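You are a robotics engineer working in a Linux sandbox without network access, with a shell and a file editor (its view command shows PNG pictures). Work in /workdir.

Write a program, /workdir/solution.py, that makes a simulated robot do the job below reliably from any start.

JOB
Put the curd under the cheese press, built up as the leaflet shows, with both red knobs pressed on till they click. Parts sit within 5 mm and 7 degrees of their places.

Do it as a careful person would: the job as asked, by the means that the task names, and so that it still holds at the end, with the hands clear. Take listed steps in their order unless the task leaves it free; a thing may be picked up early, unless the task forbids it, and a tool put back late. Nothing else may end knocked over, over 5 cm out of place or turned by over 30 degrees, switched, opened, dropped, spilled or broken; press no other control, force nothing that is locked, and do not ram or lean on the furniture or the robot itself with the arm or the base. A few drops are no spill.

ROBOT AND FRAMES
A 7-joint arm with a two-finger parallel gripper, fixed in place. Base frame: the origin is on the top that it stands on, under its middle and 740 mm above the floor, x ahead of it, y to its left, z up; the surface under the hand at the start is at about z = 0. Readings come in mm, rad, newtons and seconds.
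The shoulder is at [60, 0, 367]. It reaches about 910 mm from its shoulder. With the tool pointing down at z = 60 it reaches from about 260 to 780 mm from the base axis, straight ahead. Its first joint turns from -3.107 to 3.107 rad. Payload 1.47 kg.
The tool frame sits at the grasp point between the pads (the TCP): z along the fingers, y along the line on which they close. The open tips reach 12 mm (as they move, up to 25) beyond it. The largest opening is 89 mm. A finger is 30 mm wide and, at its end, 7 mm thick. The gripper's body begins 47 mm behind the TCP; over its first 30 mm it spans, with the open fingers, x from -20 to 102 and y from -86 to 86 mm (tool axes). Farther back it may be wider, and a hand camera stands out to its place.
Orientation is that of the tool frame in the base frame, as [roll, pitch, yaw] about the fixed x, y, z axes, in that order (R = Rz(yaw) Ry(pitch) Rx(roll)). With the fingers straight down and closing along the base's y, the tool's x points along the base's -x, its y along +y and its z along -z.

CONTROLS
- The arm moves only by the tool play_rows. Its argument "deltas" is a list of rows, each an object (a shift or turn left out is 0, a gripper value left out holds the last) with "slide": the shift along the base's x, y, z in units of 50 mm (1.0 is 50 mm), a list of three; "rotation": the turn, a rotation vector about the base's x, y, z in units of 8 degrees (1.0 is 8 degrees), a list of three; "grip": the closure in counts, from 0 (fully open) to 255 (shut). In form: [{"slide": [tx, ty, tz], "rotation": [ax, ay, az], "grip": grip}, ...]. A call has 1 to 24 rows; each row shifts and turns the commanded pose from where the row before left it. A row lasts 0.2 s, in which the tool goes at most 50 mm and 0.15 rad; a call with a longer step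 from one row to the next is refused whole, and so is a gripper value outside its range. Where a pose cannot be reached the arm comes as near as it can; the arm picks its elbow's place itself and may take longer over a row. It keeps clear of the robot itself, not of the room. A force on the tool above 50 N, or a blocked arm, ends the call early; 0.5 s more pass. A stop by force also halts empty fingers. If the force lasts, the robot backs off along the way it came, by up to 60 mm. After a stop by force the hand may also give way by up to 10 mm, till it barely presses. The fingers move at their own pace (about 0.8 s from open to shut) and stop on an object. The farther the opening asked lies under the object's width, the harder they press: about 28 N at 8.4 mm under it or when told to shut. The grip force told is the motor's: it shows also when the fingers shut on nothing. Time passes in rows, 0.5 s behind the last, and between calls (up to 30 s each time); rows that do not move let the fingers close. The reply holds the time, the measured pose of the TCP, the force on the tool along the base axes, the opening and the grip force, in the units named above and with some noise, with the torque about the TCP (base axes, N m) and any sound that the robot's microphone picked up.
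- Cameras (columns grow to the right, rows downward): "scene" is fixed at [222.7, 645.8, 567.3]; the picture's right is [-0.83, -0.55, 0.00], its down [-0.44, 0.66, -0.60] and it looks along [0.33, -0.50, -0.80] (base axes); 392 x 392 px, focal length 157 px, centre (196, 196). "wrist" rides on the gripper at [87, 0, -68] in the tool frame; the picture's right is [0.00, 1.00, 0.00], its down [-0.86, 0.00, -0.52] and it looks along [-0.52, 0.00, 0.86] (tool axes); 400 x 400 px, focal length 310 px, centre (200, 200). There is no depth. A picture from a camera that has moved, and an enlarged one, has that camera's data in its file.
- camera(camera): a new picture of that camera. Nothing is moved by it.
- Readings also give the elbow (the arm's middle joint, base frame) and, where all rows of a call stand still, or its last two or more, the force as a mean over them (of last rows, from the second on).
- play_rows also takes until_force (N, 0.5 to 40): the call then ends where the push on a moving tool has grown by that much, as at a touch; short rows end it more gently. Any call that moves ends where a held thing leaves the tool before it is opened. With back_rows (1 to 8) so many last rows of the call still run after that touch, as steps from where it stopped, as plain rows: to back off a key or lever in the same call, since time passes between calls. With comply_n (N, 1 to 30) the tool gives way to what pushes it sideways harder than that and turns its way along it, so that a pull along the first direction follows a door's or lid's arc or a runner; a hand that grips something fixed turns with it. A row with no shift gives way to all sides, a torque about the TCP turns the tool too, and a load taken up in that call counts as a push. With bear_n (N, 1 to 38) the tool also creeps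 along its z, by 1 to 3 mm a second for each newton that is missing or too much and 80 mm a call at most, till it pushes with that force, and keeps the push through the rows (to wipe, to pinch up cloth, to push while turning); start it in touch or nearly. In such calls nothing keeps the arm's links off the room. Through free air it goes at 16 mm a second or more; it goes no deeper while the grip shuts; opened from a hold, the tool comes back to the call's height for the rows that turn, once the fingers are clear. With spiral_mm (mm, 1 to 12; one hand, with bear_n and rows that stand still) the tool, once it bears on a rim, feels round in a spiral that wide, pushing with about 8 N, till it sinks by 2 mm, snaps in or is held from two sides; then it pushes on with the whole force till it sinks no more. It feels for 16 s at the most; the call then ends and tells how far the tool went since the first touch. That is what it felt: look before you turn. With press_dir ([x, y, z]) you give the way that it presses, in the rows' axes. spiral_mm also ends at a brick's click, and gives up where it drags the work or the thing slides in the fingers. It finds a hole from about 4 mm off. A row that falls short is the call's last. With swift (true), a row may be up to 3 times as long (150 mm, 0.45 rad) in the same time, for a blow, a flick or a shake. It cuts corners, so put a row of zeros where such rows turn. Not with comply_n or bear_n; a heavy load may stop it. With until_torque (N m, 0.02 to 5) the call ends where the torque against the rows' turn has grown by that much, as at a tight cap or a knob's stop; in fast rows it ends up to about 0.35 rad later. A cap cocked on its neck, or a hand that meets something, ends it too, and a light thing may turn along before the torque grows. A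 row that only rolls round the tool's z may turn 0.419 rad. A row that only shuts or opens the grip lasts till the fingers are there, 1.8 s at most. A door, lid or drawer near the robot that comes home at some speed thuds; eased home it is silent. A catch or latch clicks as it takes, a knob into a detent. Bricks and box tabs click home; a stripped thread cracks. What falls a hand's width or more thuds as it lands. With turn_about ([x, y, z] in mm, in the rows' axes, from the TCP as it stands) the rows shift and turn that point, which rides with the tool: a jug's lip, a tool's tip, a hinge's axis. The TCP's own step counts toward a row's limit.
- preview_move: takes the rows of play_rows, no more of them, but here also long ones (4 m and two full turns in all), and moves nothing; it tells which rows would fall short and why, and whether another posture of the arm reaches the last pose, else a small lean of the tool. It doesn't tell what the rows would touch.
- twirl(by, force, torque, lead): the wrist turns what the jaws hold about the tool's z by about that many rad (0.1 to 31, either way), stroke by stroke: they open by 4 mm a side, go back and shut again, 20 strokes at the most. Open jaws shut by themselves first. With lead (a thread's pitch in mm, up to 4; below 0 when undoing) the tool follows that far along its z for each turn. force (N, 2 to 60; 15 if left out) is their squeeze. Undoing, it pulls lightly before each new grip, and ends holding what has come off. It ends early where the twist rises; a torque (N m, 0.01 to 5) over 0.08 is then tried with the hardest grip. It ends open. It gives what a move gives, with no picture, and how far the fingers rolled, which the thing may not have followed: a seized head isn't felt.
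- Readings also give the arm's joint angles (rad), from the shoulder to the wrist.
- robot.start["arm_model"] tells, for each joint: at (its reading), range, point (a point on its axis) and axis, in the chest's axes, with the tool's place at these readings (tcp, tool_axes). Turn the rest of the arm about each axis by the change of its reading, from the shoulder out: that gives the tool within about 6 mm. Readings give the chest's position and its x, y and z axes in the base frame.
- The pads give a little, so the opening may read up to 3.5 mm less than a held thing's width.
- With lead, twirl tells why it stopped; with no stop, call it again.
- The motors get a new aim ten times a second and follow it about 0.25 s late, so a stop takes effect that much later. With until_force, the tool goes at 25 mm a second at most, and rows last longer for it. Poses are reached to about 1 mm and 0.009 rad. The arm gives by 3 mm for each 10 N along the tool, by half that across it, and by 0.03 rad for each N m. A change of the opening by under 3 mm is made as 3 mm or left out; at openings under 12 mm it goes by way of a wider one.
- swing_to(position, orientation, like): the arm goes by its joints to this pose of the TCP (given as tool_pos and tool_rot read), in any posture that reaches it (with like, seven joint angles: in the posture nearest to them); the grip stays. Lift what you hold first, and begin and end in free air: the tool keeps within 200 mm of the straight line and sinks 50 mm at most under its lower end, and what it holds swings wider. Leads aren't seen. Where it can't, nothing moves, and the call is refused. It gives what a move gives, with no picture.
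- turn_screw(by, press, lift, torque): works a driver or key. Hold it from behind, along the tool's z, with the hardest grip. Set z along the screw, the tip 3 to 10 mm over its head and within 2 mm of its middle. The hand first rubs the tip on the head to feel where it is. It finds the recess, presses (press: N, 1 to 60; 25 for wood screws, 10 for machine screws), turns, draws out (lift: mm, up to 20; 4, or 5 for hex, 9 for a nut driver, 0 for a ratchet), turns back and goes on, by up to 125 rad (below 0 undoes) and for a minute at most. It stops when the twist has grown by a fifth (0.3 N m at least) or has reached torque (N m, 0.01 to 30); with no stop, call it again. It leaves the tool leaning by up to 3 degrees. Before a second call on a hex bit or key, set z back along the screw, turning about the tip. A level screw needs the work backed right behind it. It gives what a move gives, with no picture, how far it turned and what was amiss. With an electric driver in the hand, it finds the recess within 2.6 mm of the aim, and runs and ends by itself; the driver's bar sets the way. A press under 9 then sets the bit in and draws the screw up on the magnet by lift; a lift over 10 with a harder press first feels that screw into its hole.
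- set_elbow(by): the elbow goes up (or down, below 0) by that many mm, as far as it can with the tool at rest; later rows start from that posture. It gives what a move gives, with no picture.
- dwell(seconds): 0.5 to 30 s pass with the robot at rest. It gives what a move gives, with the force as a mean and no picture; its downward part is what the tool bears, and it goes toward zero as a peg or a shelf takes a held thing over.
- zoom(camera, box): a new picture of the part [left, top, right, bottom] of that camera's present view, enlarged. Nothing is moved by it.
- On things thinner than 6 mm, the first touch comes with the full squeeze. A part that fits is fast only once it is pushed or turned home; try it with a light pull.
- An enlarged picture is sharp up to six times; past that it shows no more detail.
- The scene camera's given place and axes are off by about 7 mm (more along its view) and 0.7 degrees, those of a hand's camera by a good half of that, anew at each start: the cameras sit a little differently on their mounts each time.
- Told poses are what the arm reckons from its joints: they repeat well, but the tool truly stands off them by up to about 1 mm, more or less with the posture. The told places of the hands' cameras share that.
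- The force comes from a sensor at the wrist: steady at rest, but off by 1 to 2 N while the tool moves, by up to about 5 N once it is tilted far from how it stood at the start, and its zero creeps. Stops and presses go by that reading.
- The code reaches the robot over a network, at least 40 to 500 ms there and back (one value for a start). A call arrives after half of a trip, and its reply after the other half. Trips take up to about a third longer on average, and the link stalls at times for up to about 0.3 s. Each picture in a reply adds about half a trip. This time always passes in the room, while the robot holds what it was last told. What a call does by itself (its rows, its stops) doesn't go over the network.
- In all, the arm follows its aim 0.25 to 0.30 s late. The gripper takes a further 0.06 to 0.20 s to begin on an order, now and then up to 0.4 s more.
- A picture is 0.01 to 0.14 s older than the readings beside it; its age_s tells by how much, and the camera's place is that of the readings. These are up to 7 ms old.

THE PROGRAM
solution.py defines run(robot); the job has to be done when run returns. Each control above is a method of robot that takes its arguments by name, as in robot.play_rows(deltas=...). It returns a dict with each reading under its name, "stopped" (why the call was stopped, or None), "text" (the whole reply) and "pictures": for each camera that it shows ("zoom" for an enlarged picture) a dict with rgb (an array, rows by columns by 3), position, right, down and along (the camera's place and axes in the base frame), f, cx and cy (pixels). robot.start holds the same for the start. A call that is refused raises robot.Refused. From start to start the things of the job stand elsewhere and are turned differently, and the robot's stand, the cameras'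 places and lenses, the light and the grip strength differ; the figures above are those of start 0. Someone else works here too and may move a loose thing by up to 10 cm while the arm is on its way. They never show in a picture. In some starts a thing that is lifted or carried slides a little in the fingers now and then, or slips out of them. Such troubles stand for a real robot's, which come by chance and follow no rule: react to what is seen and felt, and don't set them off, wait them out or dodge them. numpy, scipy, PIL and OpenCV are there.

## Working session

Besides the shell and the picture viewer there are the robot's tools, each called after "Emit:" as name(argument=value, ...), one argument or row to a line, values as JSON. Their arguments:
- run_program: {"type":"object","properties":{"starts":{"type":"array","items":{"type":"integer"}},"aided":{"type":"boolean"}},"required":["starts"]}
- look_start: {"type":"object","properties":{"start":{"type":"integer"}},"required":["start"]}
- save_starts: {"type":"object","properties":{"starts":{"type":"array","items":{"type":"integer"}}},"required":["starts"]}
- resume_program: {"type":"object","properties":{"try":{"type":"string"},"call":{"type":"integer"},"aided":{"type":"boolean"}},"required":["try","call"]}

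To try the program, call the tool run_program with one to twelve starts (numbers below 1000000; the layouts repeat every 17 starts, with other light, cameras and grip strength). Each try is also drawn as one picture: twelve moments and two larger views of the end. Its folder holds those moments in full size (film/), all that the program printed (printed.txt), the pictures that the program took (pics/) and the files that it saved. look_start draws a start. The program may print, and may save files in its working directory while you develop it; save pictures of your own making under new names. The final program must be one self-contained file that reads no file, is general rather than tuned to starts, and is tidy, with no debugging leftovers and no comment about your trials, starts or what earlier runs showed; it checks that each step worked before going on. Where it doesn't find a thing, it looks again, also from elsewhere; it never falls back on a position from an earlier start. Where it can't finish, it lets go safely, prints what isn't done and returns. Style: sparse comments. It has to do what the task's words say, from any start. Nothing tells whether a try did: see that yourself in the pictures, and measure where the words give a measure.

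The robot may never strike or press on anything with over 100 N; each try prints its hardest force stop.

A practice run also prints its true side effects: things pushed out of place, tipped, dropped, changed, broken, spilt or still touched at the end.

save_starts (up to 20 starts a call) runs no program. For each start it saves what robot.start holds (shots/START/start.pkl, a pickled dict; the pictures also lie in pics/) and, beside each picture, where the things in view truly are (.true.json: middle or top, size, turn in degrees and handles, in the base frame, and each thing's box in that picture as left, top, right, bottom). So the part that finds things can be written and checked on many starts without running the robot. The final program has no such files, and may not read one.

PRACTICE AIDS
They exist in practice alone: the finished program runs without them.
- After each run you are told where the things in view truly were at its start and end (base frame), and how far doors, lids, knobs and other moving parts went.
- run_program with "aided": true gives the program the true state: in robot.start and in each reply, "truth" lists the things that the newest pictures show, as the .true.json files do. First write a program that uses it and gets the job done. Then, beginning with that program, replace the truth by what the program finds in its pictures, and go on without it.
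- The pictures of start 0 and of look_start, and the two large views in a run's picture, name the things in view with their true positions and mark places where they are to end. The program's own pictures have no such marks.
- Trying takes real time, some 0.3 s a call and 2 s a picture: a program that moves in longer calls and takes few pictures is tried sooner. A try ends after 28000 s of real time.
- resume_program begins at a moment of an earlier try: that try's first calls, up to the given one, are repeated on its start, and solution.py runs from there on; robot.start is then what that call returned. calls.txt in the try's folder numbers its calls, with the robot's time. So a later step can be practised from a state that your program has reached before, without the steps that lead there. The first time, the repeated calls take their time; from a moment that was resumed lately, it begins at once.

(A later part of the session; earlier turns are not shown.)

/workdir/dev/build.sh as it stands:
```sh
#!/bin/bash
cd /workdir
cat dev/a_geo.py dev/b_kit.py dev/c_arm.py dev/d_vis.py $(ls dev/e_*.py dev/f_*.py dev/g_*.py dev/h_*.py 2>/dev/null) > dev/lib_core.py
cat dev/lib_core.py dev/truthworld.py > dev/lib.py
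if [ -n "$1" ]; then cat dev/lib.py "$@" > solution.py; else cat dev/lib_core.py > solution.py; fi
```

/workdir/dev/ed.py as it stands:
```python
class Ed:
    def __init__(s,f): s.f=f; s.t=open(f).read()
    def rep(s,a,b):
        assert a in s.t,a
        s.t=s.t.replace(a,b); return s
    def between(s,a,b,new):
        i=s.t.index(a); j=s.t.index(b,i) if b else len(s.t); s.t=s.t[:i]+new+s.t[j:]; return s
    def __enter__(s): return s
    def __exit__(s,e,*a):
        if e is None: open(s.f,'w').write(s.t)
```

View /workdir/m.png

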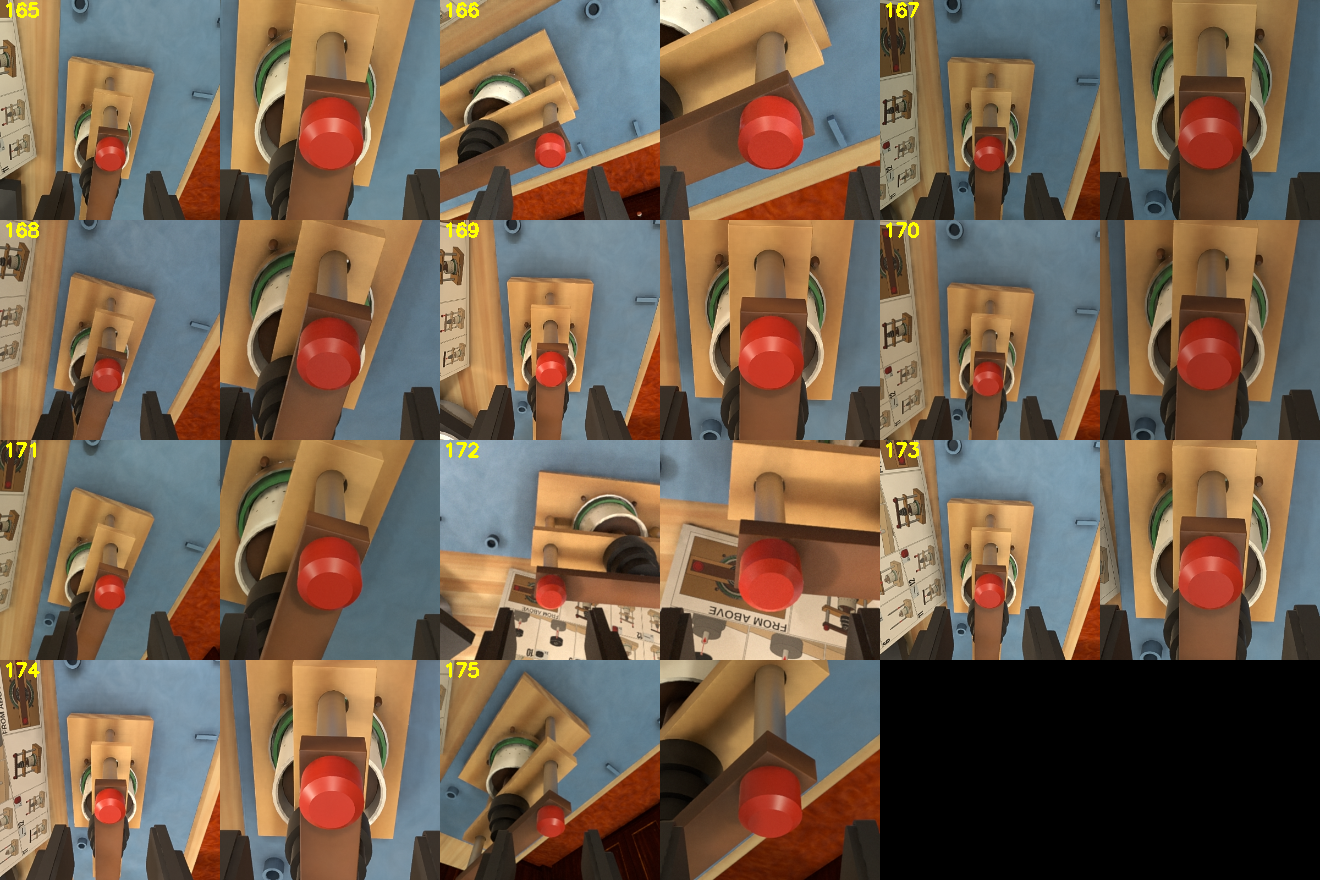

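View /workdir/runs/032_start171/film.png

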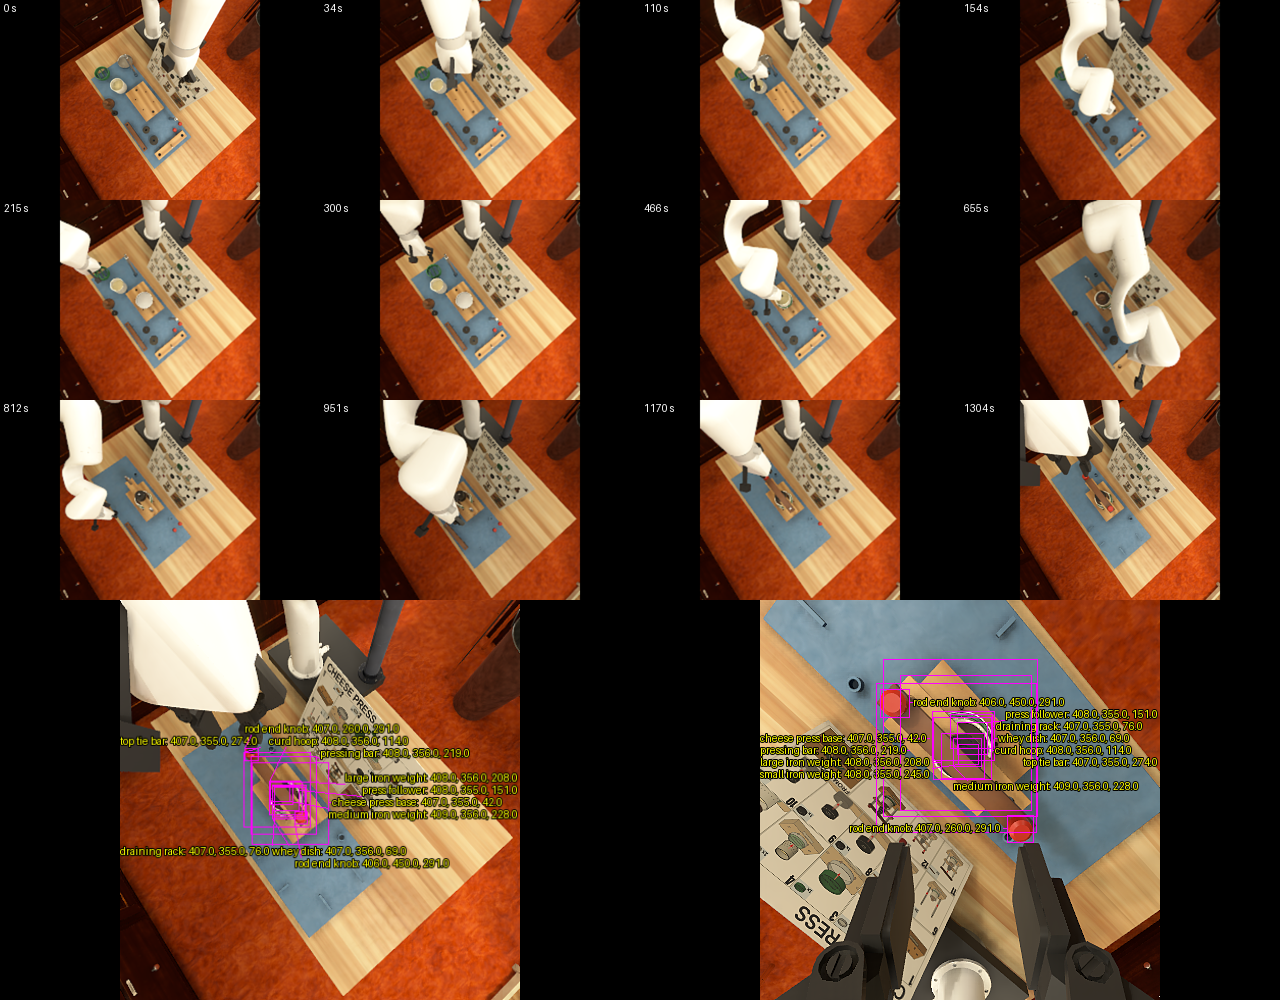

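```bash
cd /workdir/dev; cat > t_ev.py <<'E'
import sys,glob,os,cv2,json,numpy as np
EV=[(165,180),(165,538),(166,511),(166,581),(169,81),(169,253),(169,533),(171,111),(171,154),(171,230),(171,541),(171,617),(172,308),(172,438),(173,142),(173,285),(173,607),(175,142),(175,173)]
ims=[]
for s,n in EV:
    d=f'/workdir/runs/032_start{s}'; C=[l.split() for l in open(d+'/calls.txt')]
    z=max(int(c[0]) for c in C[:n] if c[3]=='zoom')
    print(s,n,' '.join(f"{c[3][0]}{float(c[1])-float(p[1]):.1f}" for p,c in zip(C[z-2:n-1],C[z-1:n])))
    row=[cv2.resize(cv2.imread(f),(200,200)) for f in (f'{d}/pics/{z:03d}_zoom.png',f'{d}/pics/{n:03d}_wrist.png')]
    cv2.putText(row[0],f'{s}:{n}',(3,16),0,0.55,(0,255,255),2); ims.append(np.hstack(row))
ims+=[ims[0]*0]*(-len(ims)%4)
cv2.imwrite('/workdir/m.png',np.vstack([np.hstack(ims[i:i+4]) for i in range(0,len(ims),4)]))
E
python t_ev.py
```

```text
165 180 z0.1 p2.4 p2.8 p2.0 p1.6 p1.9 p1.8 s1.0 p1.8 s0.9[ WARN:0@0.015] global loadsave.cpp:275 findDecoder imread_('/workdir/runs/032_start165/pics/171_zoom.png'): can't open/read file: check file path/integrity
Traceback (most recent call last):
  File "/workdir/dev/t_ev.py", line 8, in <module>
    row=[cv2.resize(cv2.imread(f),(200,200)) for f in (f'{d}/pics/{z:03d}_zoom.png',f'{d}/pics/{n:03d}_wrist.png')]
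         ~~~~~~~~~~^^^^^^^^^^^^^^^^^^^^^^^^^
cv2.error: OpenCV(4.12.0) /io/opencv/modules/imgproc/src/resize.cpp:4208: error: (-215:Assertion failed) !ssize.empty() in function 'resize'
```

View /workdir/m.png

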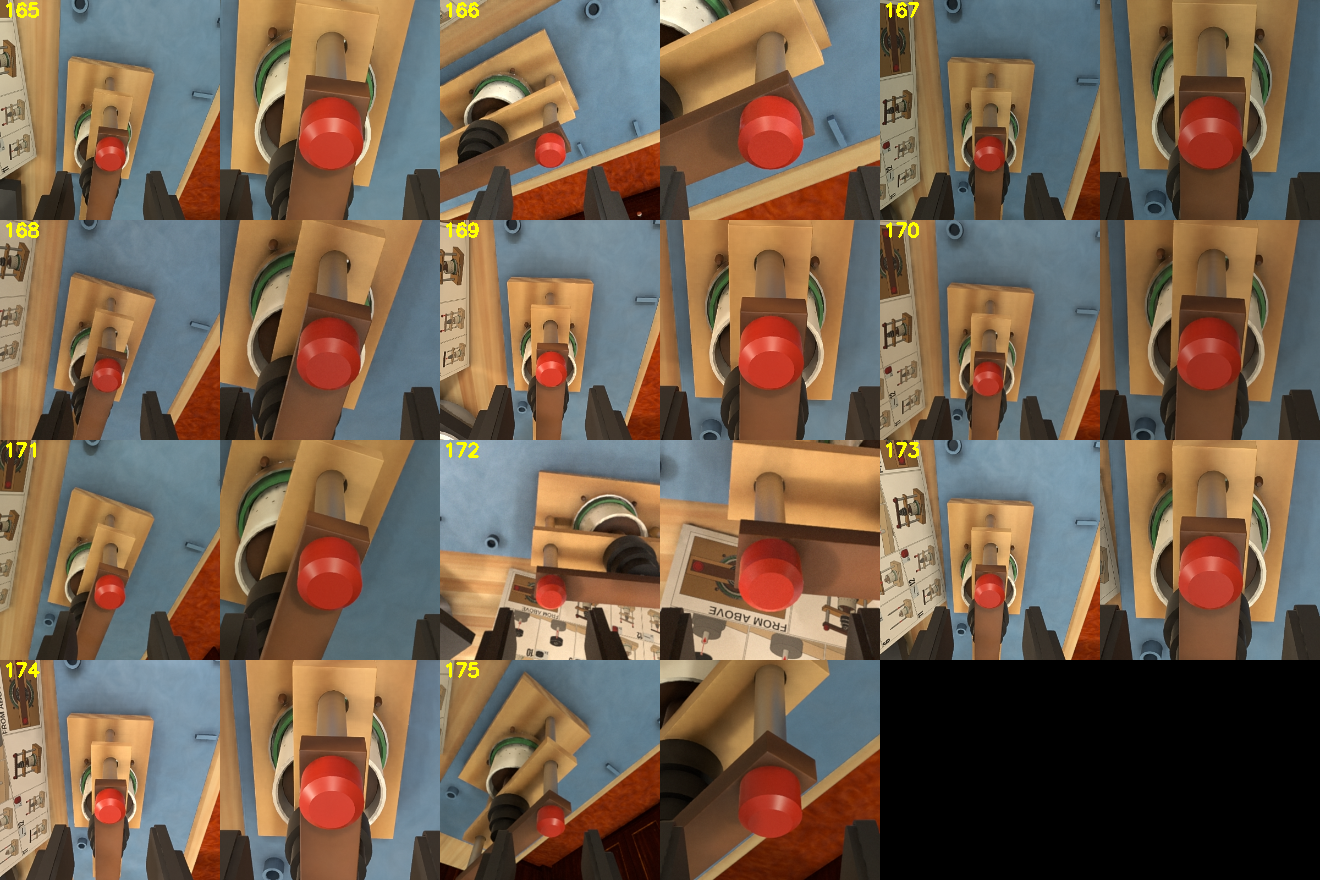

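```bash
cd /workdir/dev; python - <<'E'
from ed import Ed
with Ed('t_ev.py') as e:
    e.between("    z=max(","    cv2.putText","""    num=lambda f:int(os.path.basename(f).split('_')[0])
    F=sorted([f for f in glob.glob(d+'/pics/*.png') if num(f)>0],key=num); K=[int(c[0]) for c in C if c[3] in('zoom','camera')]
    i=[num(f) for f in F].index(n); z,m=K[i-1],K[i]
    print(s,n,f'calls {z}-{m}',len(F)-len(K),' '.join(f"{c[3][0]}{float(c[1])-float(p[1]):.1f}" for p,c in zip(C[z-1:m-1],C[z:m])))
    row=[cv2.resize(cv2.imread(f),(200,200)) for f in F[i-1:i+1]]
""")
E
python t_ev.py
```

```text
165 180 calls 146-152 0 p1.7 p1.2 s1.0 p1.2 p1.2 c0.1
165 538 calls 480-490 0 p1.6 p2.9 p1.2 p1.5 p1.6 p2.1 s0.9 p1.2 p1.4 c0.1
166 511 calls 443-463 0 p7.7 p0.8 p0.8 p0.8 p2.8 p1.2 p1.6 p2.2 p1.8 p1.8 p1.8 s0.9 p1.5 p1.8 p1.8 p1.2 p2.0 p2.0 s0.9 c0.1
166 581 calls 520-531 0 p2.6 p2.8 p1.3 p1.6 p1.8 p1.9 p1.7 p1.2 p1.3 p0.8 c0.1
169 81 calls 63-67 0 p1.9 p1.8 p0.8 c0.2
169 253 calls 208-221 0 p2.2 p0.9 p0.8 p0.8 p2.9 p1.2 p1.6 p1.5 p1.6 p1.3 p1.2 p1.0 c0.2
169 533 calls 476-486 0 p5.1 p2.8 p1.3 p1.6 p1.9 p1.7 p1.8 p1.9 p1.8 c0.1
171 111 calls 80-89 0 p2.3 p3.1 p1.5 p1.9 p1.9 p1.6 p2.0 p2.1 c0.4
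171 154 calls 114-127 0 p2.3 p1.1 p1.1 p1.0 p3.1 p1.3 p1.5 p1.8 p2.4 p2.0 p1.5 s1.2 c0.3
171 230 calls 184-196 0 p2.3 p1.1 p3.1 p1.4 p1.9 p1.6 p1.7 p1.9 p2.1 p2.1 p1.3 c0.4
171 541 calls 477-490 0 p1.8 p1.0 p3.1 p1.5 p2.0 p1.8 p1.9 p2.1 p2.2 p2.1 p1.5 p1.1 c0.3
171 617 calls 555-563 0 p5.7 p2.0 s1.2 p2.1 s1.3 p1.2 s1.2 c0.3
172 308 calls 257-270 0 p2.1 p0.8 p0.9 p2.9 p1.4 p1.7 p2.1 p1.9 p1.9 s0.9 p0.9 s1.0 c0.1
172 438 calls 382-393 0 p1.8 p0.8 p0.9 p2.9 p1.8 p1.7 p2.1 p1.6 p2.1 p0.9 c0.1
173 142 calls 109-117 0 p3.7 p3.1 p1.5 p1.9 p1.9 p2.1 p2.1 c0.4
173 285 calls 234-246 0 p2.2 p1.1 p3.1 p1.5 p1.9 p2.3 s1.2 p1.7 p2.0 p2.4 p1.5 c0.4
173 607 calls 529-554 0 p8.5 p3.1 p1.4 p2.0 p1.5 p1.5 s1.2 p1.5 s1.3 s1.2 p1.5 s1.4 s1.4 s1.2 p1.6 s1.4 s1.2 p0.7 p1.9 p1.6 p2.1 p2.1 p2.1 p1.3 c0.3
175 142 calls 109-117 0 p3.5 p3.0 p1.4 p1.8 p2.0 p1.8 p2.1 c0.2
175 173 calls 136-144 0 p3.6 p2.9 p1.6 p2.2 p1.8 p2.1 p1.0 c0.3
```

View /workdir/m.png

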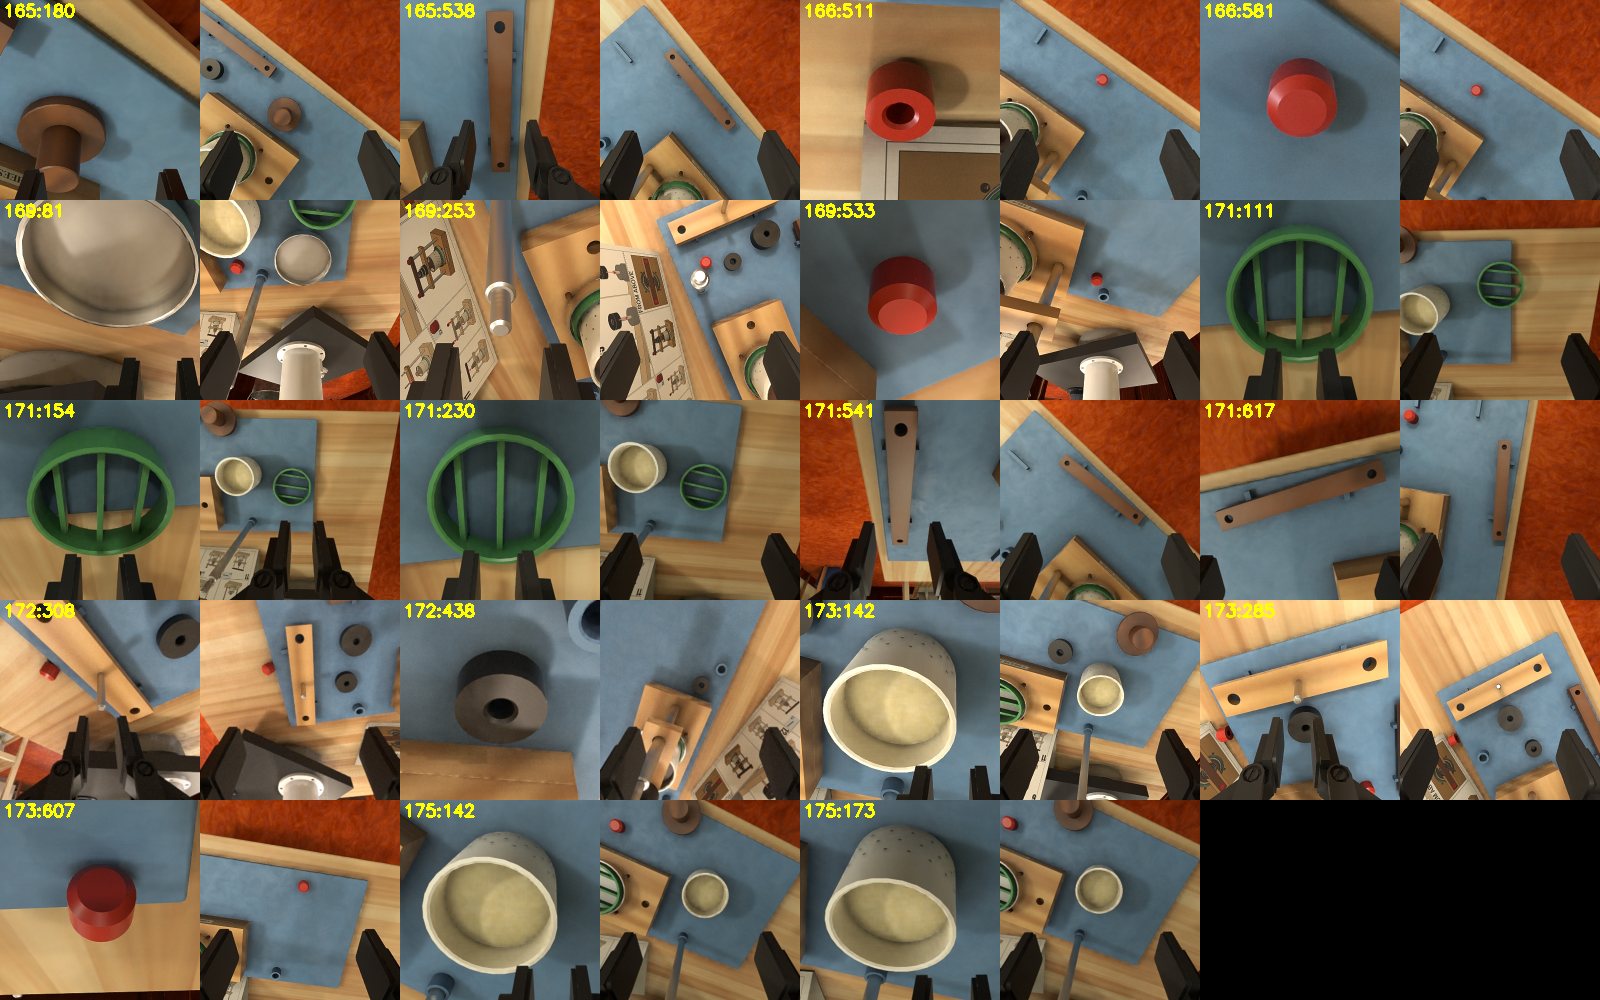

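```bash
cd /workdir/dev; ./build.sh dev/z_dev.py; cmp lib_core.py final_v1.py && echo "core unchanged"
```

```text
core unchanged
```

Emit:
run_program(
  starts=[176,177,178,179,180,181,182,183,184,185],
)

```text
start 176: the program ran to its end; ended at 1234 s after 703 calls; force stops 0; side effects: none; picture: runs/033_start176/film.png
truly, at the start (base frame, mm): cheese press base middle [447.0, 342.0, 42.0], turned 91.0 degrees; guide rod middle [387.0, 135.0, 143.0], turned 91.0 degrees; guide rod middle [378.0, 545.0, 143.0], turned 91.0 degrees; whey dish middle [345.0, 12.0, 22.0], turned -78.0 degrees; draining rack middle [656.0, 153.0, 27.0], turned 168.0 degrees; curd hoop middle [497.0, 160.0, 52.0], turned -5.0 degrees; press follower middle [642.0, 4.0, 44.0], turned 161.0 degrees; pressing bar middle [480.0, 677.0, 62.0], turned -179.0 degrees; large iron weight middle [554.0, 589.0, 25.0], turned 91.0 degrees; medium iron weight middle [517.0, 522.0, 23.0], turned -179.0 degrees; small iron weight middle [579.0, 371.0, 22.0], turned 43.0 degrees; top tie bar middle [634.0, 496.0, 31.0], turned 91.0 degrees; rod end knob middle [456.0, 559.0, 24.0], turned -109.0 degrees; rod end knob middle [316.0, 585.0, 13.0], turned 102.0 degrees; cheese press leaflet middle [206.0, 466.0, 133.0], turned 89.0 degrees; dairy board middle [507.0, 343.0, 17.0], turned 91.0 degrees
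truly, at the end (base frame, mm): cheese press base middle [447.0, 342.0, 42.0], turned 91.0 degrees; guide rod middle [445.0, 437.0, 164.0], turned 80.0 degrees; whey dish middle [445.0, 341.0, 69.0], turned -112.0 degrees; draining rack middle [447.0, 343.0, 76.0], turned -88.0 degrees; curd hoop middle [448.0, 342.0, 114.0], turned 2.0 degrees; press follower middle [448.0, 342.0, 151.0], turned -151.0 degrees; pressing bar middle [448.0, 343.0, 219.0], turned -89.0 degrees; large iron weight middle [448.0, 343.0, 208.0], turned 8.0 degrees; medium iron weight middle [448.0, 342.0, 228.0], turned -141.0 degrees; small iron weight middle [448.0, 342.0, 245.0], turned 49.0 degrees; top tie bar middle [447.0, 342.0, 274.0], turned -89.0 degrees; rod end knob middle [449.0, 247.0, 291.0], turned 78.0 degrees; rod end knob middle [445.0, 437.0, 291.0], turned -121.0 degrees
done 13 ['3:stopped in row 6: the ', '12:stopped in row 6: the ']

start 177: the program ran to its end; ended at 886 s after 598 calls; force stops 0; side effects: none; picture: runs/033_start177/film.png
truly, at the start (base frame, mm): cheese press base middle [365.0, -338.0, 42.0], turned 2.0 degrees; guide rod middle [158.0, -281.0, 143.0], turned 2.0 degrees; guide rod middle [568.0, -265.0, 143.0], turned 2.0 degrees; whey dish middle [30.0, -232.0, 20.0], turned 109.0 degrees; draining rack middle [32.0, -412.0, 27.0], turned -39.0 degrees; curd hoop middle [174.0, -425.0, 52.0], turned 2.0 degrees; press follower middle [274.0, -522.0, 44.0], turned -92.0 degrees; pressing bar middle [702.0, -365.0, 62.0], turned 92.0 degrees; large iron weight middle [776.0, -414.0, 20.0], turned -176.0 degrees; medium iron weight middle [530.0, -444.0, 23.0], turned 2.0 degrees; small iron weight middle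 [445.0, -447.0, 22.0], turned 2.0 degrees; top tie bar middle [523.0, -522.0, 31.0], turned 2.0 degrees; rod end knob middle [554.0, -315.0, 24.0], turned 77.0 degrees; rod end knob middle [593.0, -382.0, 24.0], turned -155.0 degrees
truly, at the end (base frame, mm): cheese press base middle [366.0, -338.0, 42.0], turned 2.0 degrees; guide rod middle [270.0, -341.0, 164.0], turned 15.0 degrees; guide rod middle [461.0, -334.0, 164.0], turned 20.0 degrees; whey dish middle [366.0, -338.0, 69.0], turned -178.0 degrees; draining rack middle [367.0, -339.0, 76.0], turned 2.0 degrees; curd hoop middle [366.0, -338.0, 114.0], turned 30.0 degrees; press follower middle [366.0, -339.0, 151.0], turned -72.0 degrees; pressing bar middle [366.0, -339.0, 219.0], turned 2.0 degrees; large iron weight middle [366.0, -338.0, 208.0], turned 75.0 degrees; medium iron weight middle [366.0, -339.0, 228.0], turned 58.0 degrees; small iron weight middle [367.0, -339.0, 245.0], turned 30.0 degrees; top tie bar middle [366.0, -338.0, 274.0], turned -178.0 degrees; rod end knob middle [461.0, -334.0, 291.0], turned 129.0 degrees; rod end knob middle [270.0, -341.0, 291.0], turned 63.0 degrees
done 13 ['10:stopped in row 1: the ']

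start 178: the program ran to its end; ended at 844 s after 566 calls; force stops 0; side effects: none; picture: runs/033_start178/film.png
truly, at the start (base frame, mm): cheese press base middle [448.0, 365.0, 42.0], turned 90.0 degrees; guide rod middle [382.0, 160.0, 143.0], turned 90.0 degrees; guide rod middle [385.0, 570.0, 143.0], turned 90.0 degrees; whey dish middle [466.0, 12.0, 24.0], turned 61.0 degrees; draining rack middle [629.0, -10.0, 27.0], turned -36.0 degrees; curd hoop middle [527.0, 169.0, 52.0], turned 90.0 degrees; press follower middle [645.0, 122.0, 44.0], turned 176.0 degrees; pressing bar middle [491.0, 699.0, 62.0], turned 180.0 degrees; large iron weight middle [549.0, 533.0, 25.0], turned -90.0 degrees; medium iron weight middle [463.0, 576.0, 23.0], turned 79.0 degrees; small iron weight middle [561.0, 293.0, 22.0], turned -17.0 degrees; top tie bar middle [639.0, 513.0, 31.0], turned 90.0 degrees; rod end knob middle [283.0, 608.0, 13.0], turned 117.0 degrees; rod end knob middle [394.0, 642.0, 24.0], turned -41.0 degrees; cheese press leaflet middle [182.0, 385.0, 133.0], turned 82.0 degrees; dairy board middle [508.0, 364.0, 17.0], turned 90.0 degrees
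truly, at the end (base frame, mm): cheese press base middle [448.0, 365.0, 42.0], turned 90.0 degrees; guide rod middle [449.0, 460.0, 164.0], turned 79.0 degrees; whey dish middle [448.0, 365.0, 69.0], turned 119.0 degrees; draining rack middle [449.0, 365.0, 76.0], turned 90.0 degrees; curd hoop middle [449.0, 365.0, 114.0], turned 111.0 degrees; press follower middle [450.0, 366.0, 151.0], turned -152.0 degrees; pressing bar middle [449.0, 366.0, 219.0], turned -90.0 degrees; large iron weight middle [449.0, 366.0, 208.0], turned -123.0 degrees; medium iron weight middle [450.0, 365.0, 228.0], turned -112.0 degrees; small iron weight middle [449.0, 366.0, 245.0], turned 12.0 degrees; top tie bar middle [448.0, 365.0, 274.0], turned 90.0 degrees; rod end knob middle [449.0, 460.0, 291.0], turned -114.0 degrees; rod end knob middle [448.0, 270.0, 291.0], turned 10.0 degrees
done 13 None

start 179: the program ran to its end; ended at 837 s after 469 calls; force stops 0; side effects: none; picture: runs/033_start179/film.png
truly, at the start (base frame, mm): cheese press base middle [349.0, 292.0, 42.0], turned 89.0 degrees; guide rod middle [281.0, 88.0, 143.0], turned 89.0 degrees; guide rod middle [287.0, 498.0, 143.0], turned 89.0 degrees; whey dish middle [270.0, -84.0, 24.0], turned -79.0 degrees; draining rack middle [470.0, -68.0, 27.0], turned 68.0 degrees; curd hoop middle [483.0, 80.0, 52.0], turned 2.0 degrees; press follower middle [540.0, 200.0, 44.0], turned 1.0 degrees; pressing bar middle [393.0, 626.0, 62.0], turned 179.0 degrees; large iron weight middle [464.0, 535.0, 25.0], turned 89.0 degrees; medium iron weight middle [463.0, 450.0, 23.0], turned 89.0 degrees; small iron weight middle [493.0, 337.0, 22.0], turned 87.0 degrees; top tie bar middle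 [541.0, 439.0, 31.0], turned 89.0 degrees; rod end knob middle [344.0, 469.0, 24.0], turned -89.0 degrees; dairy board middle [409.0, 291.0, 17.0], turned 89.0 degrees; cheese press leaflet middle [94.0, 363.0, 133.0], turned 96.0 degrees
truly, at the end (base frame, mm): cheese press base middle [349.0, 292.0, 42.0], turned 89.0 degrees; guide rod middle [347.0, 197.0, 164.0], turned 102.0 degrees; guide rod middle [350.0, 387.0, 164.0], turned 76.0 degrees; whey dish middle [350.0, 292.0, 69.0], turned -11.0 degrees; draining rack middle [350.0, 294.0, 76.0], turned 89.0 degrees; curd hoop middle [350.0, 292.0, 114.0], turned 36.0 degrees; press follower middle [350.0, 293.0, 151.0], turned 23.0 degrees; pressing bar middle [349.0, 293.0, 219.0], turned 90.0 degrees; large iron weight middle [350.0, 293.0, 208.0], turned 82.0 degrees; medium iron weight middle [350.0, 293.0, 228.0], turned 87.0 degrees; small iron weight middle [349.0, 293.0, 245.0], turned 110.0 degrees; top tie bar middle [349.0, 292.0, 274.0], turned 89.0 degrees; rod end knob middle [347.0, 197.0, 291.0], turned 142.0 degrees; rod end knob middle [350.0, 387.0, 291.0], turned -31.0 degrees
done 13 None

start 180: the program ran to its end; ended at 1112 s after 679 calls; force stops 0; side effects: none; picture: runs/033_start180/film.png
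truly, at the start (base frame, mm): cheese press base middle [350.0, -369.0, 42.0], turned 88.0 degrees; guide rod middle [278.0, -572.0, 143.0], turned 88.0 degrees; guide rod middle [292.0, -162.0, 143.0], turned 88.0 degrees; whey dish middle [327.0, -745.0, 24.0], turned 44.0 degrees; draining rack middle [552.0, -600.0, 27.0], turned -1.0 degrees; curd hoop middle [382.0, -579.0, 52.0], turned 80.0 degrees; press follower middle [534.0, -403.0, 44.0], turned -42.0 degrees; pressing bar middle [401.0, -35.0, 62.0], turned 178.0 degrees; large iron weight middle [470.0, -128.0, 25.0], turned 88.0 degrees; medium iron weight middle [479.0, -265.0, 23.0], turned -157.0 degrees; small iron weight middle [557.0, -63.0, 22.0], turned 8.0 degrees; top tie bar middle [545.0, -225.0, 31.0], turned 88.0 degrees; rod end knob middle [471.0, 41.0, 13.0], turned 179.0 degrees; rod end knob middle [410.0, -107.0, 24.0], turned -153.0 degrees; cheese press leaflet middle [64.0, -369.0, 133.0], turned 92.0 degrees; dairy board middle [410.0, -371.0, 17.0], turned 88.0 degrees
truly, at the end (base frame, mm): cheese press base middle [349.0, -367.0, 42.0], turned 88.0 degrees; guide rod middle [352.0, -272.0, 164.0], turned 85.0 degrees; whey dish middle [349.0, -365.0, 69.0], turned -72.0 degrees; draining rack middle [350.0, -367.0, 76.0], turned -93.0 degrees; curd hoop middle [350.0, -368.0, 114.0], turned 45.0 degrees; press follower middle [349.0, -369.0, 151.0], turned -54.0 degrees; pressing bar middle [350.0, -368.0, 219.0], turned 88.0 degrees; large iron weight middle [350.0, -368.0, 208.0], turned 40.0 degrees; medium iron weight middle [350.0, -368.0, 228.0], turned -46.0 degrees; small iron weight middle [349.0, -368.0, 245.0], turned -33.0 degrees; top tie bar middle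 [349.0, -368.0, 274.0], turned 88.0 degrees; rod end knob middle [352.0, -272.0, 291.0], turned 17.0 degrees; rod end knob middle [345.0, -463.0, 291.0], turned 167.0 degrees
done 13 ['8:stopped in row 6: the ', '11:stopped in row 5: the ']

start 181: the program ran to its end; ended at 1075 s after 692 calls; force stops 0; side effects: none; picture: runs/033_start181/film.png
truly, at the start (base frame, mm): cheese press base middle [522.0, 101.0, 42.0], turned 135.0 degrees; guide rod middle [620.0, -91.0, 143.0], turned 135.0 degrees; guide rod middle [332.0, 201.0, 143.0], turned 135.0 degrees; whey dish middle [692.0, -232.0, 22.0], turned -26.0 degrees; draining rack middle [796.0, -97.0, 27.0], turned -14.0 degrees; curd hoop middle [670.0, -15.0, 52.0], turned -130.0 degrees; press follower middle [758.0, 66.0, 44.0], turned -44.0 degrees; pressing bar middle [316.0, 367.0, 62.0], turned -135.0 degrees; large iron weight middle [430.0, 354.0, 25.0], turned 135.0 degrees; medium iron weight middle [493.0, 316.0, 23.0], turned 134.0 degrees; small iron weight middle [375.0, 305.0, 22.0], turned -163.0 degrees; top tie bar middle [552.0, 341.0, 31.0], turned 135.0 degrees; rod end knob middle [292.0, 476.0, 10.0], turned 59.0 degrees; rod end knob middle [451.0, 256.0, 24.0], turned -79.0 degrees; cheese press leaflet middle [411.0, -81.0, 133.0], turned 132.0 degrees; dairy board middle [565.0, 143.0, 17.0], turned 135.0 degrees
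truly, at the end (base frame, mm): cheese press base middle [522.0, 101.0, 42.0], turned 135.0 degrees; guide rod middle [456.0, 168.0, 164.0], turned 125.0 degrees; whey dish middle [522.0, 101.0, 69.0], turned -26.0 degrees; draining rack middle [523.0, 101.0, 76.0], turned -45.0 degrees; curd hoop middle [523.0, 101.0, 114.0], turned -100.0 degrees; press follower middle [524.0, 101.0, 151.0], turned -38.0 degrees; pressing bar middle [523.0, 100.0, 219.0], turned 135.0 degrees; large iron weight middle [523.0, 100.0, 208.0], turned 133.0 degrees; medium iron weight middle [524.0, 100.0, 228.0], turned 113.0 degrees; small iron weight middle [524.0, 100.0, 245.0], turned 165.0 degrees; top tie bar middle [523.0, 101.0, 274.0], turned -46.0 degrees; rod end knob middle [456.0, 168.0, 291.0], turned 75.0 degrees; rod end knob middle [589.0, 33.0, 291.0], turned 142.0 degrees
done 13 ['10:stopped in row 6: the ', '11:stopped in row 4: the ']

start 182: the program ran to its end; ended at 884 s after 586 calls; force stops 0; side effects: none; picture: runs/033_start182/film.png
truly, at the start (base frame, mm): cheese press base middle [300.0, 372.0, 42.0], turned 91.0 degrees; guide rod middle [240.0, 165.0, 143.0], turned 91.0 degrees; guide rod middle [230.0, 575.0, 143.0], turned 91.0 degrees; whey dish middle [296.0, -8.0, 24.0], turned -146.0 degrees; draining rack middle [490.0, 44.0, 27.0], turned -168.0 degrees; curd hoop middle [506.0, 209.0, 52.0], turned 19.0 degrees; press follower middle [497.0, 346.0, 44.0], turned -129.0 degrees; pressing bar middle [332.0, 708.0, 62.0], turned -179.0 degrees; large iron weight middle [398.0, 633.0, 25.0], turned 66.0 degrees; medium iron weight middle [408.0, 535.0, 23.0], turned 91.0 degrees; small iron weight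 middle [271.0, 594.0, 22.0], turned 0.0 degrees; top tie bar middle [486.0, 527.0, 31.0], turned 91.0 degrees; rod end knob middle [487.0, 690.0, 24.0], turned 60.0 degrees; rod end knob middle [283.0, 778.0, 10.0], turned 159.0 degrees
truly, at the end (base frame, mm): cheese press base middle [300.0, 372.0, 42.0], turned 91.0 degrees; guide rod middle [298.0, 467.0, 164.0], turned 80.0 degrees; whey dish middle [300.0, 372.0, 69.0], turned -101.0 degrees; draining rack middle [301.0, 373.0, 76.0], turned -88.0 degrees; curd hoop middle [301.0, 373.0, 114.0], turned 35.0 degrees; press follower middle [301.0, 374.0, 151.0], turned -110.0 degrees; pressing bar middle [301.0, 372.0, 219.0], turned 91.0 degrees; large iron weight middle [300.0, 373.0, 208.0], turned 76.0 degrees; medium iron weight middle [300.0, 373.0, 228.0], turned 136.0 degrees; small iron weight middle [301.0, 373.0, 245.0], turned -118.0 degrees; top tie bar middle [300.0, 372.0, 274.0], turned 91.0 degrees; rod end knob middle [298.0, 467.0, 291.0], turned -11.0 degrees; rod end knob middle [302.0, 277.0, 291.0], turned 88.0 degrees
done 13 None

start 183: the program ran to its end; ended at 995 s after 608 calls; force stops 0; side effects: none; picture: runs/033_start183/film.png
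truly, at the start (base frame, mm): cheese press base middle [335.0, 400.0, 42.0], turned 90.0 degrees; guide rod middle [270.0, 195.0, 143.0], turned 90.0 degrees; guide rod middle [270.0, 605.0, 143.0], turned 90.0 degrees; whey dish middle [312.0, 37.0, 24.0], turned -129.0 degrees; draining rack middle [494.0, 1.0, 25.0], turned 124.0 degrees; curd hoop middle [415.0, 205.0, 52.0], turned 90.0 degrees; press follower middle [535.0, 198.0, 44.0], turned 89.0 degrees; pressing bar middle [375.0, 735.0, 62.0], turned -180.0 degrees; large iron weight middle [349.0, 606.0, 25.0], turned 101.0 degrees; medium iron weight middle [447.0, 560.0, 23.0], turned 90.0 degrees; small iron weight middle [574.0, 341.0, 8.0], turned -109.0 degrees; top tie bar middle [525.0, 550.0, 31.0], turned 90.0 degrees; rod end knob middle [460.0, 469.0, 24.0], turned -64.0 degrees; rod end knob middle [194.0, 643.0, 10.0], turned -7.0 degrees; cheese press leaflet middle [83.0, 445.0, 133.0], turned 91.0 degrees; dairy board middle [395.0, 400.0, 17.0], turned 90.0 degrees
truly, at the end (base frame, mm): cheese press base middle [335.0, 400.0, 42.0], turned 90.0 degrees; guide rod middle [335.0, 495.0, 164.0], turned 79.0 degrees; whey dish middle [335.0, 401.0, 69.0], turned -112.0 degrees; draining rack middle [335.0, 401.0, 76.0], turned -90.0 degrees; curd hoop middle [336.0, 400.0, 114.0], turned 116.0 degrees; press follower middle [336.0, 401.0, 151.0], turned 126.0 degrees; pressing bar middle [335.0, 400.0, 219.0], turned -90.0 degrees; large iron weight middle [334.0, 401.0, 208.0], turned 16.0 degrees; medium iron weight middle [335.0, 401.0, 228.0], turned 45.0 degrees; small iron weight middle [335.0, 400.0, 245.0], turned -57.0 degrees; top tie bar middle [335.0, 401.0, 274.0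], turned -90.0 degrees; rod end knob middle [335.0, 305.0, 291.0], turned -139.0 degrees; rod end knob middle [335.0, 496.0, 291.0], turned 1.0 degrees
done 13 None

start 184: the program ran to its end; ended at 1011 s after 598 calls; force stops 0; side effects: none; picture: runs/033_start184/film.png
truly, at the start (base frame, mm): cheese press base middle [389.0, 350.0, 42.0], turned 89.0 degrees; guide rod middle [322.0, 145.0, 143.0], turned 89.0 degrees; guide rod middle [326.0, 555.0, 143.0], turned 89.0 degrees; whey dish middle [279.0, 24.0, 23.0], turned -86.0 degrees; draining rack middle [542.0, -24.0, 27.0], turned 158.0 degrees; curd hoop middle [468.0, 154.0, 52.0], turned 89.0 degrees; press follower middle [621.0, 154.0, 41.0], turned -57.0 degrees; pressing bar middle [433.0, 684.0, 62.0], turned 179.0 degrees; large iron weight middle [514.0, 567.0, 25.0], turned 35.0 degrees; medium iron weight middle [513.0, 279.0, 23.0], turned -90.0 degrees; small iron weight middle [509.0, 374.0, 22.0], turned -158.0 degrees; top tie bar middle [581.0, 498.0, 31.0], turned 89.0 degrees; rod end knob middle [409.0, 754.0, 16.0], turned -142.0 degrees; rod end knob middle [442.0, 499.0, 24.0], turned -81.0 degrees
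truly, at the end (base frame, mm): cheese press base middle [389.0, 350.0, 42.0], turned 89.0 degrees; guide rod middle [388.0, 255.0, 164.0], turned 99.0 degrees; guide rod middle [390.0, 445.0, 164.0], turned 78.0 degrees; whey dish middle [390.0, 350.0, 69.0], turned -95.0 degrees; draining rack middle [390.0, 351.0, 76.0], turned -90.0 degrees; curd hoop middle [391.0, 350.0, 114.0], turned 118.0 degrees; press follower middle [391.0, 351.0, 151.0], turned -9.0 degrees; pressing bar middle [390.0, 351.0, 219.0], turned -91.0 degrees; large iron weight middle [390.0, 350.0, 208.0], turned 76.0 degrees; medium iron weight middle [390.0, 351.0, 228.0], turned -75.0 degrees; small iron weight middle [390.0, 351.0, 245.0], turned -136.0 degrees; top tie bar middle [390.0, 350.0, 274.0], turned -91.0 degrees; rod end knob middle [390.0, 445.0, 291.0], turned -6.0 degrees; rod end knob middle [388.0, 255.0, 291.0], turned -126.0 degrees
done 13 None

start 185: the program ran to its end; ended at 983 s after 611 calls; force stops 0; side effects: none; picture: runs/033_start185/film.png
truly, at the start (base frame, mm): cheese press base middle [350.0, -335.0, 42.0], turned 0.0 degrees; guide rod middle [145.0, -270.0, 143.0], turned 0.0 degrees; guide rod middle [555.0, -270.0, 143.0], turned 0.0 degrees; whey dish middle [11.0, -276.0, 24.0], turned 135.0 degrees; draining rack middle [-3.0, -530.0, 27.0], turned 149.0 degrees; curd hoop middle [305.0, -473.0, 52.0], turned 3.0 degrees; press follower middle [149.0, -545.0, 44.0], turned -175.0 degrees; pressing bar middle [685.0, -375.0, 62.0], turned 90.0 degrees; large iron weight middle [564.0, -454.0, 25.0], turned -48.0 degrees; medium iron weight middle [510.0, -317.0, 23.0], turned 178.0 degrees; small iron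 weight middle [601.0, -228.0, 18.0], turned -167.0 degrees; top tie bar middle [500.0, -525.0, 31.0], turned 0.0 degrees; rod end knob middle [784.0, -358.0, 10.0], turned 151.0 degrees; rod end knob middle [762.0, -304.0, 13.0], turned -79.0 degrees; dairy board middle [350.0, -395.0, 17.0], turned 0.0 degrees; cheese press leaflet middle [449.0, -84.0, 133.0], turned -3.0 degrees
truly, at the end (base frame, mm): cheese press base middle [350.0, -335.0, 42.0], turned 0.0 degrees; guide rod middle [255.0, -335.0, 164.0], turned 13.0 degrees; guide rod middle [445.0, -335.0, 164.0], turned -18.0 degrees; whey dish middle [351.0, -336.0, 69.0], turned -159.0 degrees; draining rack middle [351.0, -337.0, 76.0], turned -179.0 degrees; curd hoop middle [351.0, -336.0, 114.0], turned 18.0 degrees; press follower middle [352.0, -337.0, 151.0], turned -143.0 degrees; pressing bar middle [350.0, -336.0, 219.0], turned 180.0 degrees; large iron weight middle [351.0, -336.0, 208.0], turned -39.0 degrees; medium iron weight middle [351.0, -336.0, 228.0], turned 119.0 degrees; small iron weight middle [351.0, -337.0, 245.0], turned -169.0 degrees; top tie bar middle [350.0, -335.0, 274.0], turned 0.0 degrees; rod end knob middle [255.0, -335.0, 291.0], turned -101.0 degrees; rod end knob middle [445.0, -335.0, 291.0], turned 66.0 degrees
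done 13 None
```

```bash
cd /workdir/dev && ./build.sh && cmp ../solution.py final_v1.py && echo SAME; wc -l ../solution.py; cd /workdir; grep -h pressed runs/033_*/log.txt | head -40; grep -nE "truth|pickle|open\(|imwrite|\.save\(" solution.py
```

```text
SAME
1958 ../solution.py
 887.1   pressed 1 #495
1189.0   pressed 2 #674
 781.8   pressed 1 #515
 855.8   pressed 2 #574
 674.2   pressed 1 #443
 809.8   pressed 2 #537
 712.3   pressed 1 #391
 799.7   pressed 2 #445
 927.3   pressed 1 #567
1067.0   pressed 2 #648
 844.2   pressed 1 #540
1042.5   pressed 2 #665
 783.9   pressed 1 #508
 847.1   pressed 2 #558
 735.3   pressed 1 #450
 948.7   pressed 2 #577
 789.0   pressed 1 #451
 966.8   pressed 2 #568
 801.1   pressed 1 #484
 942.5   pressed 2 #580
```

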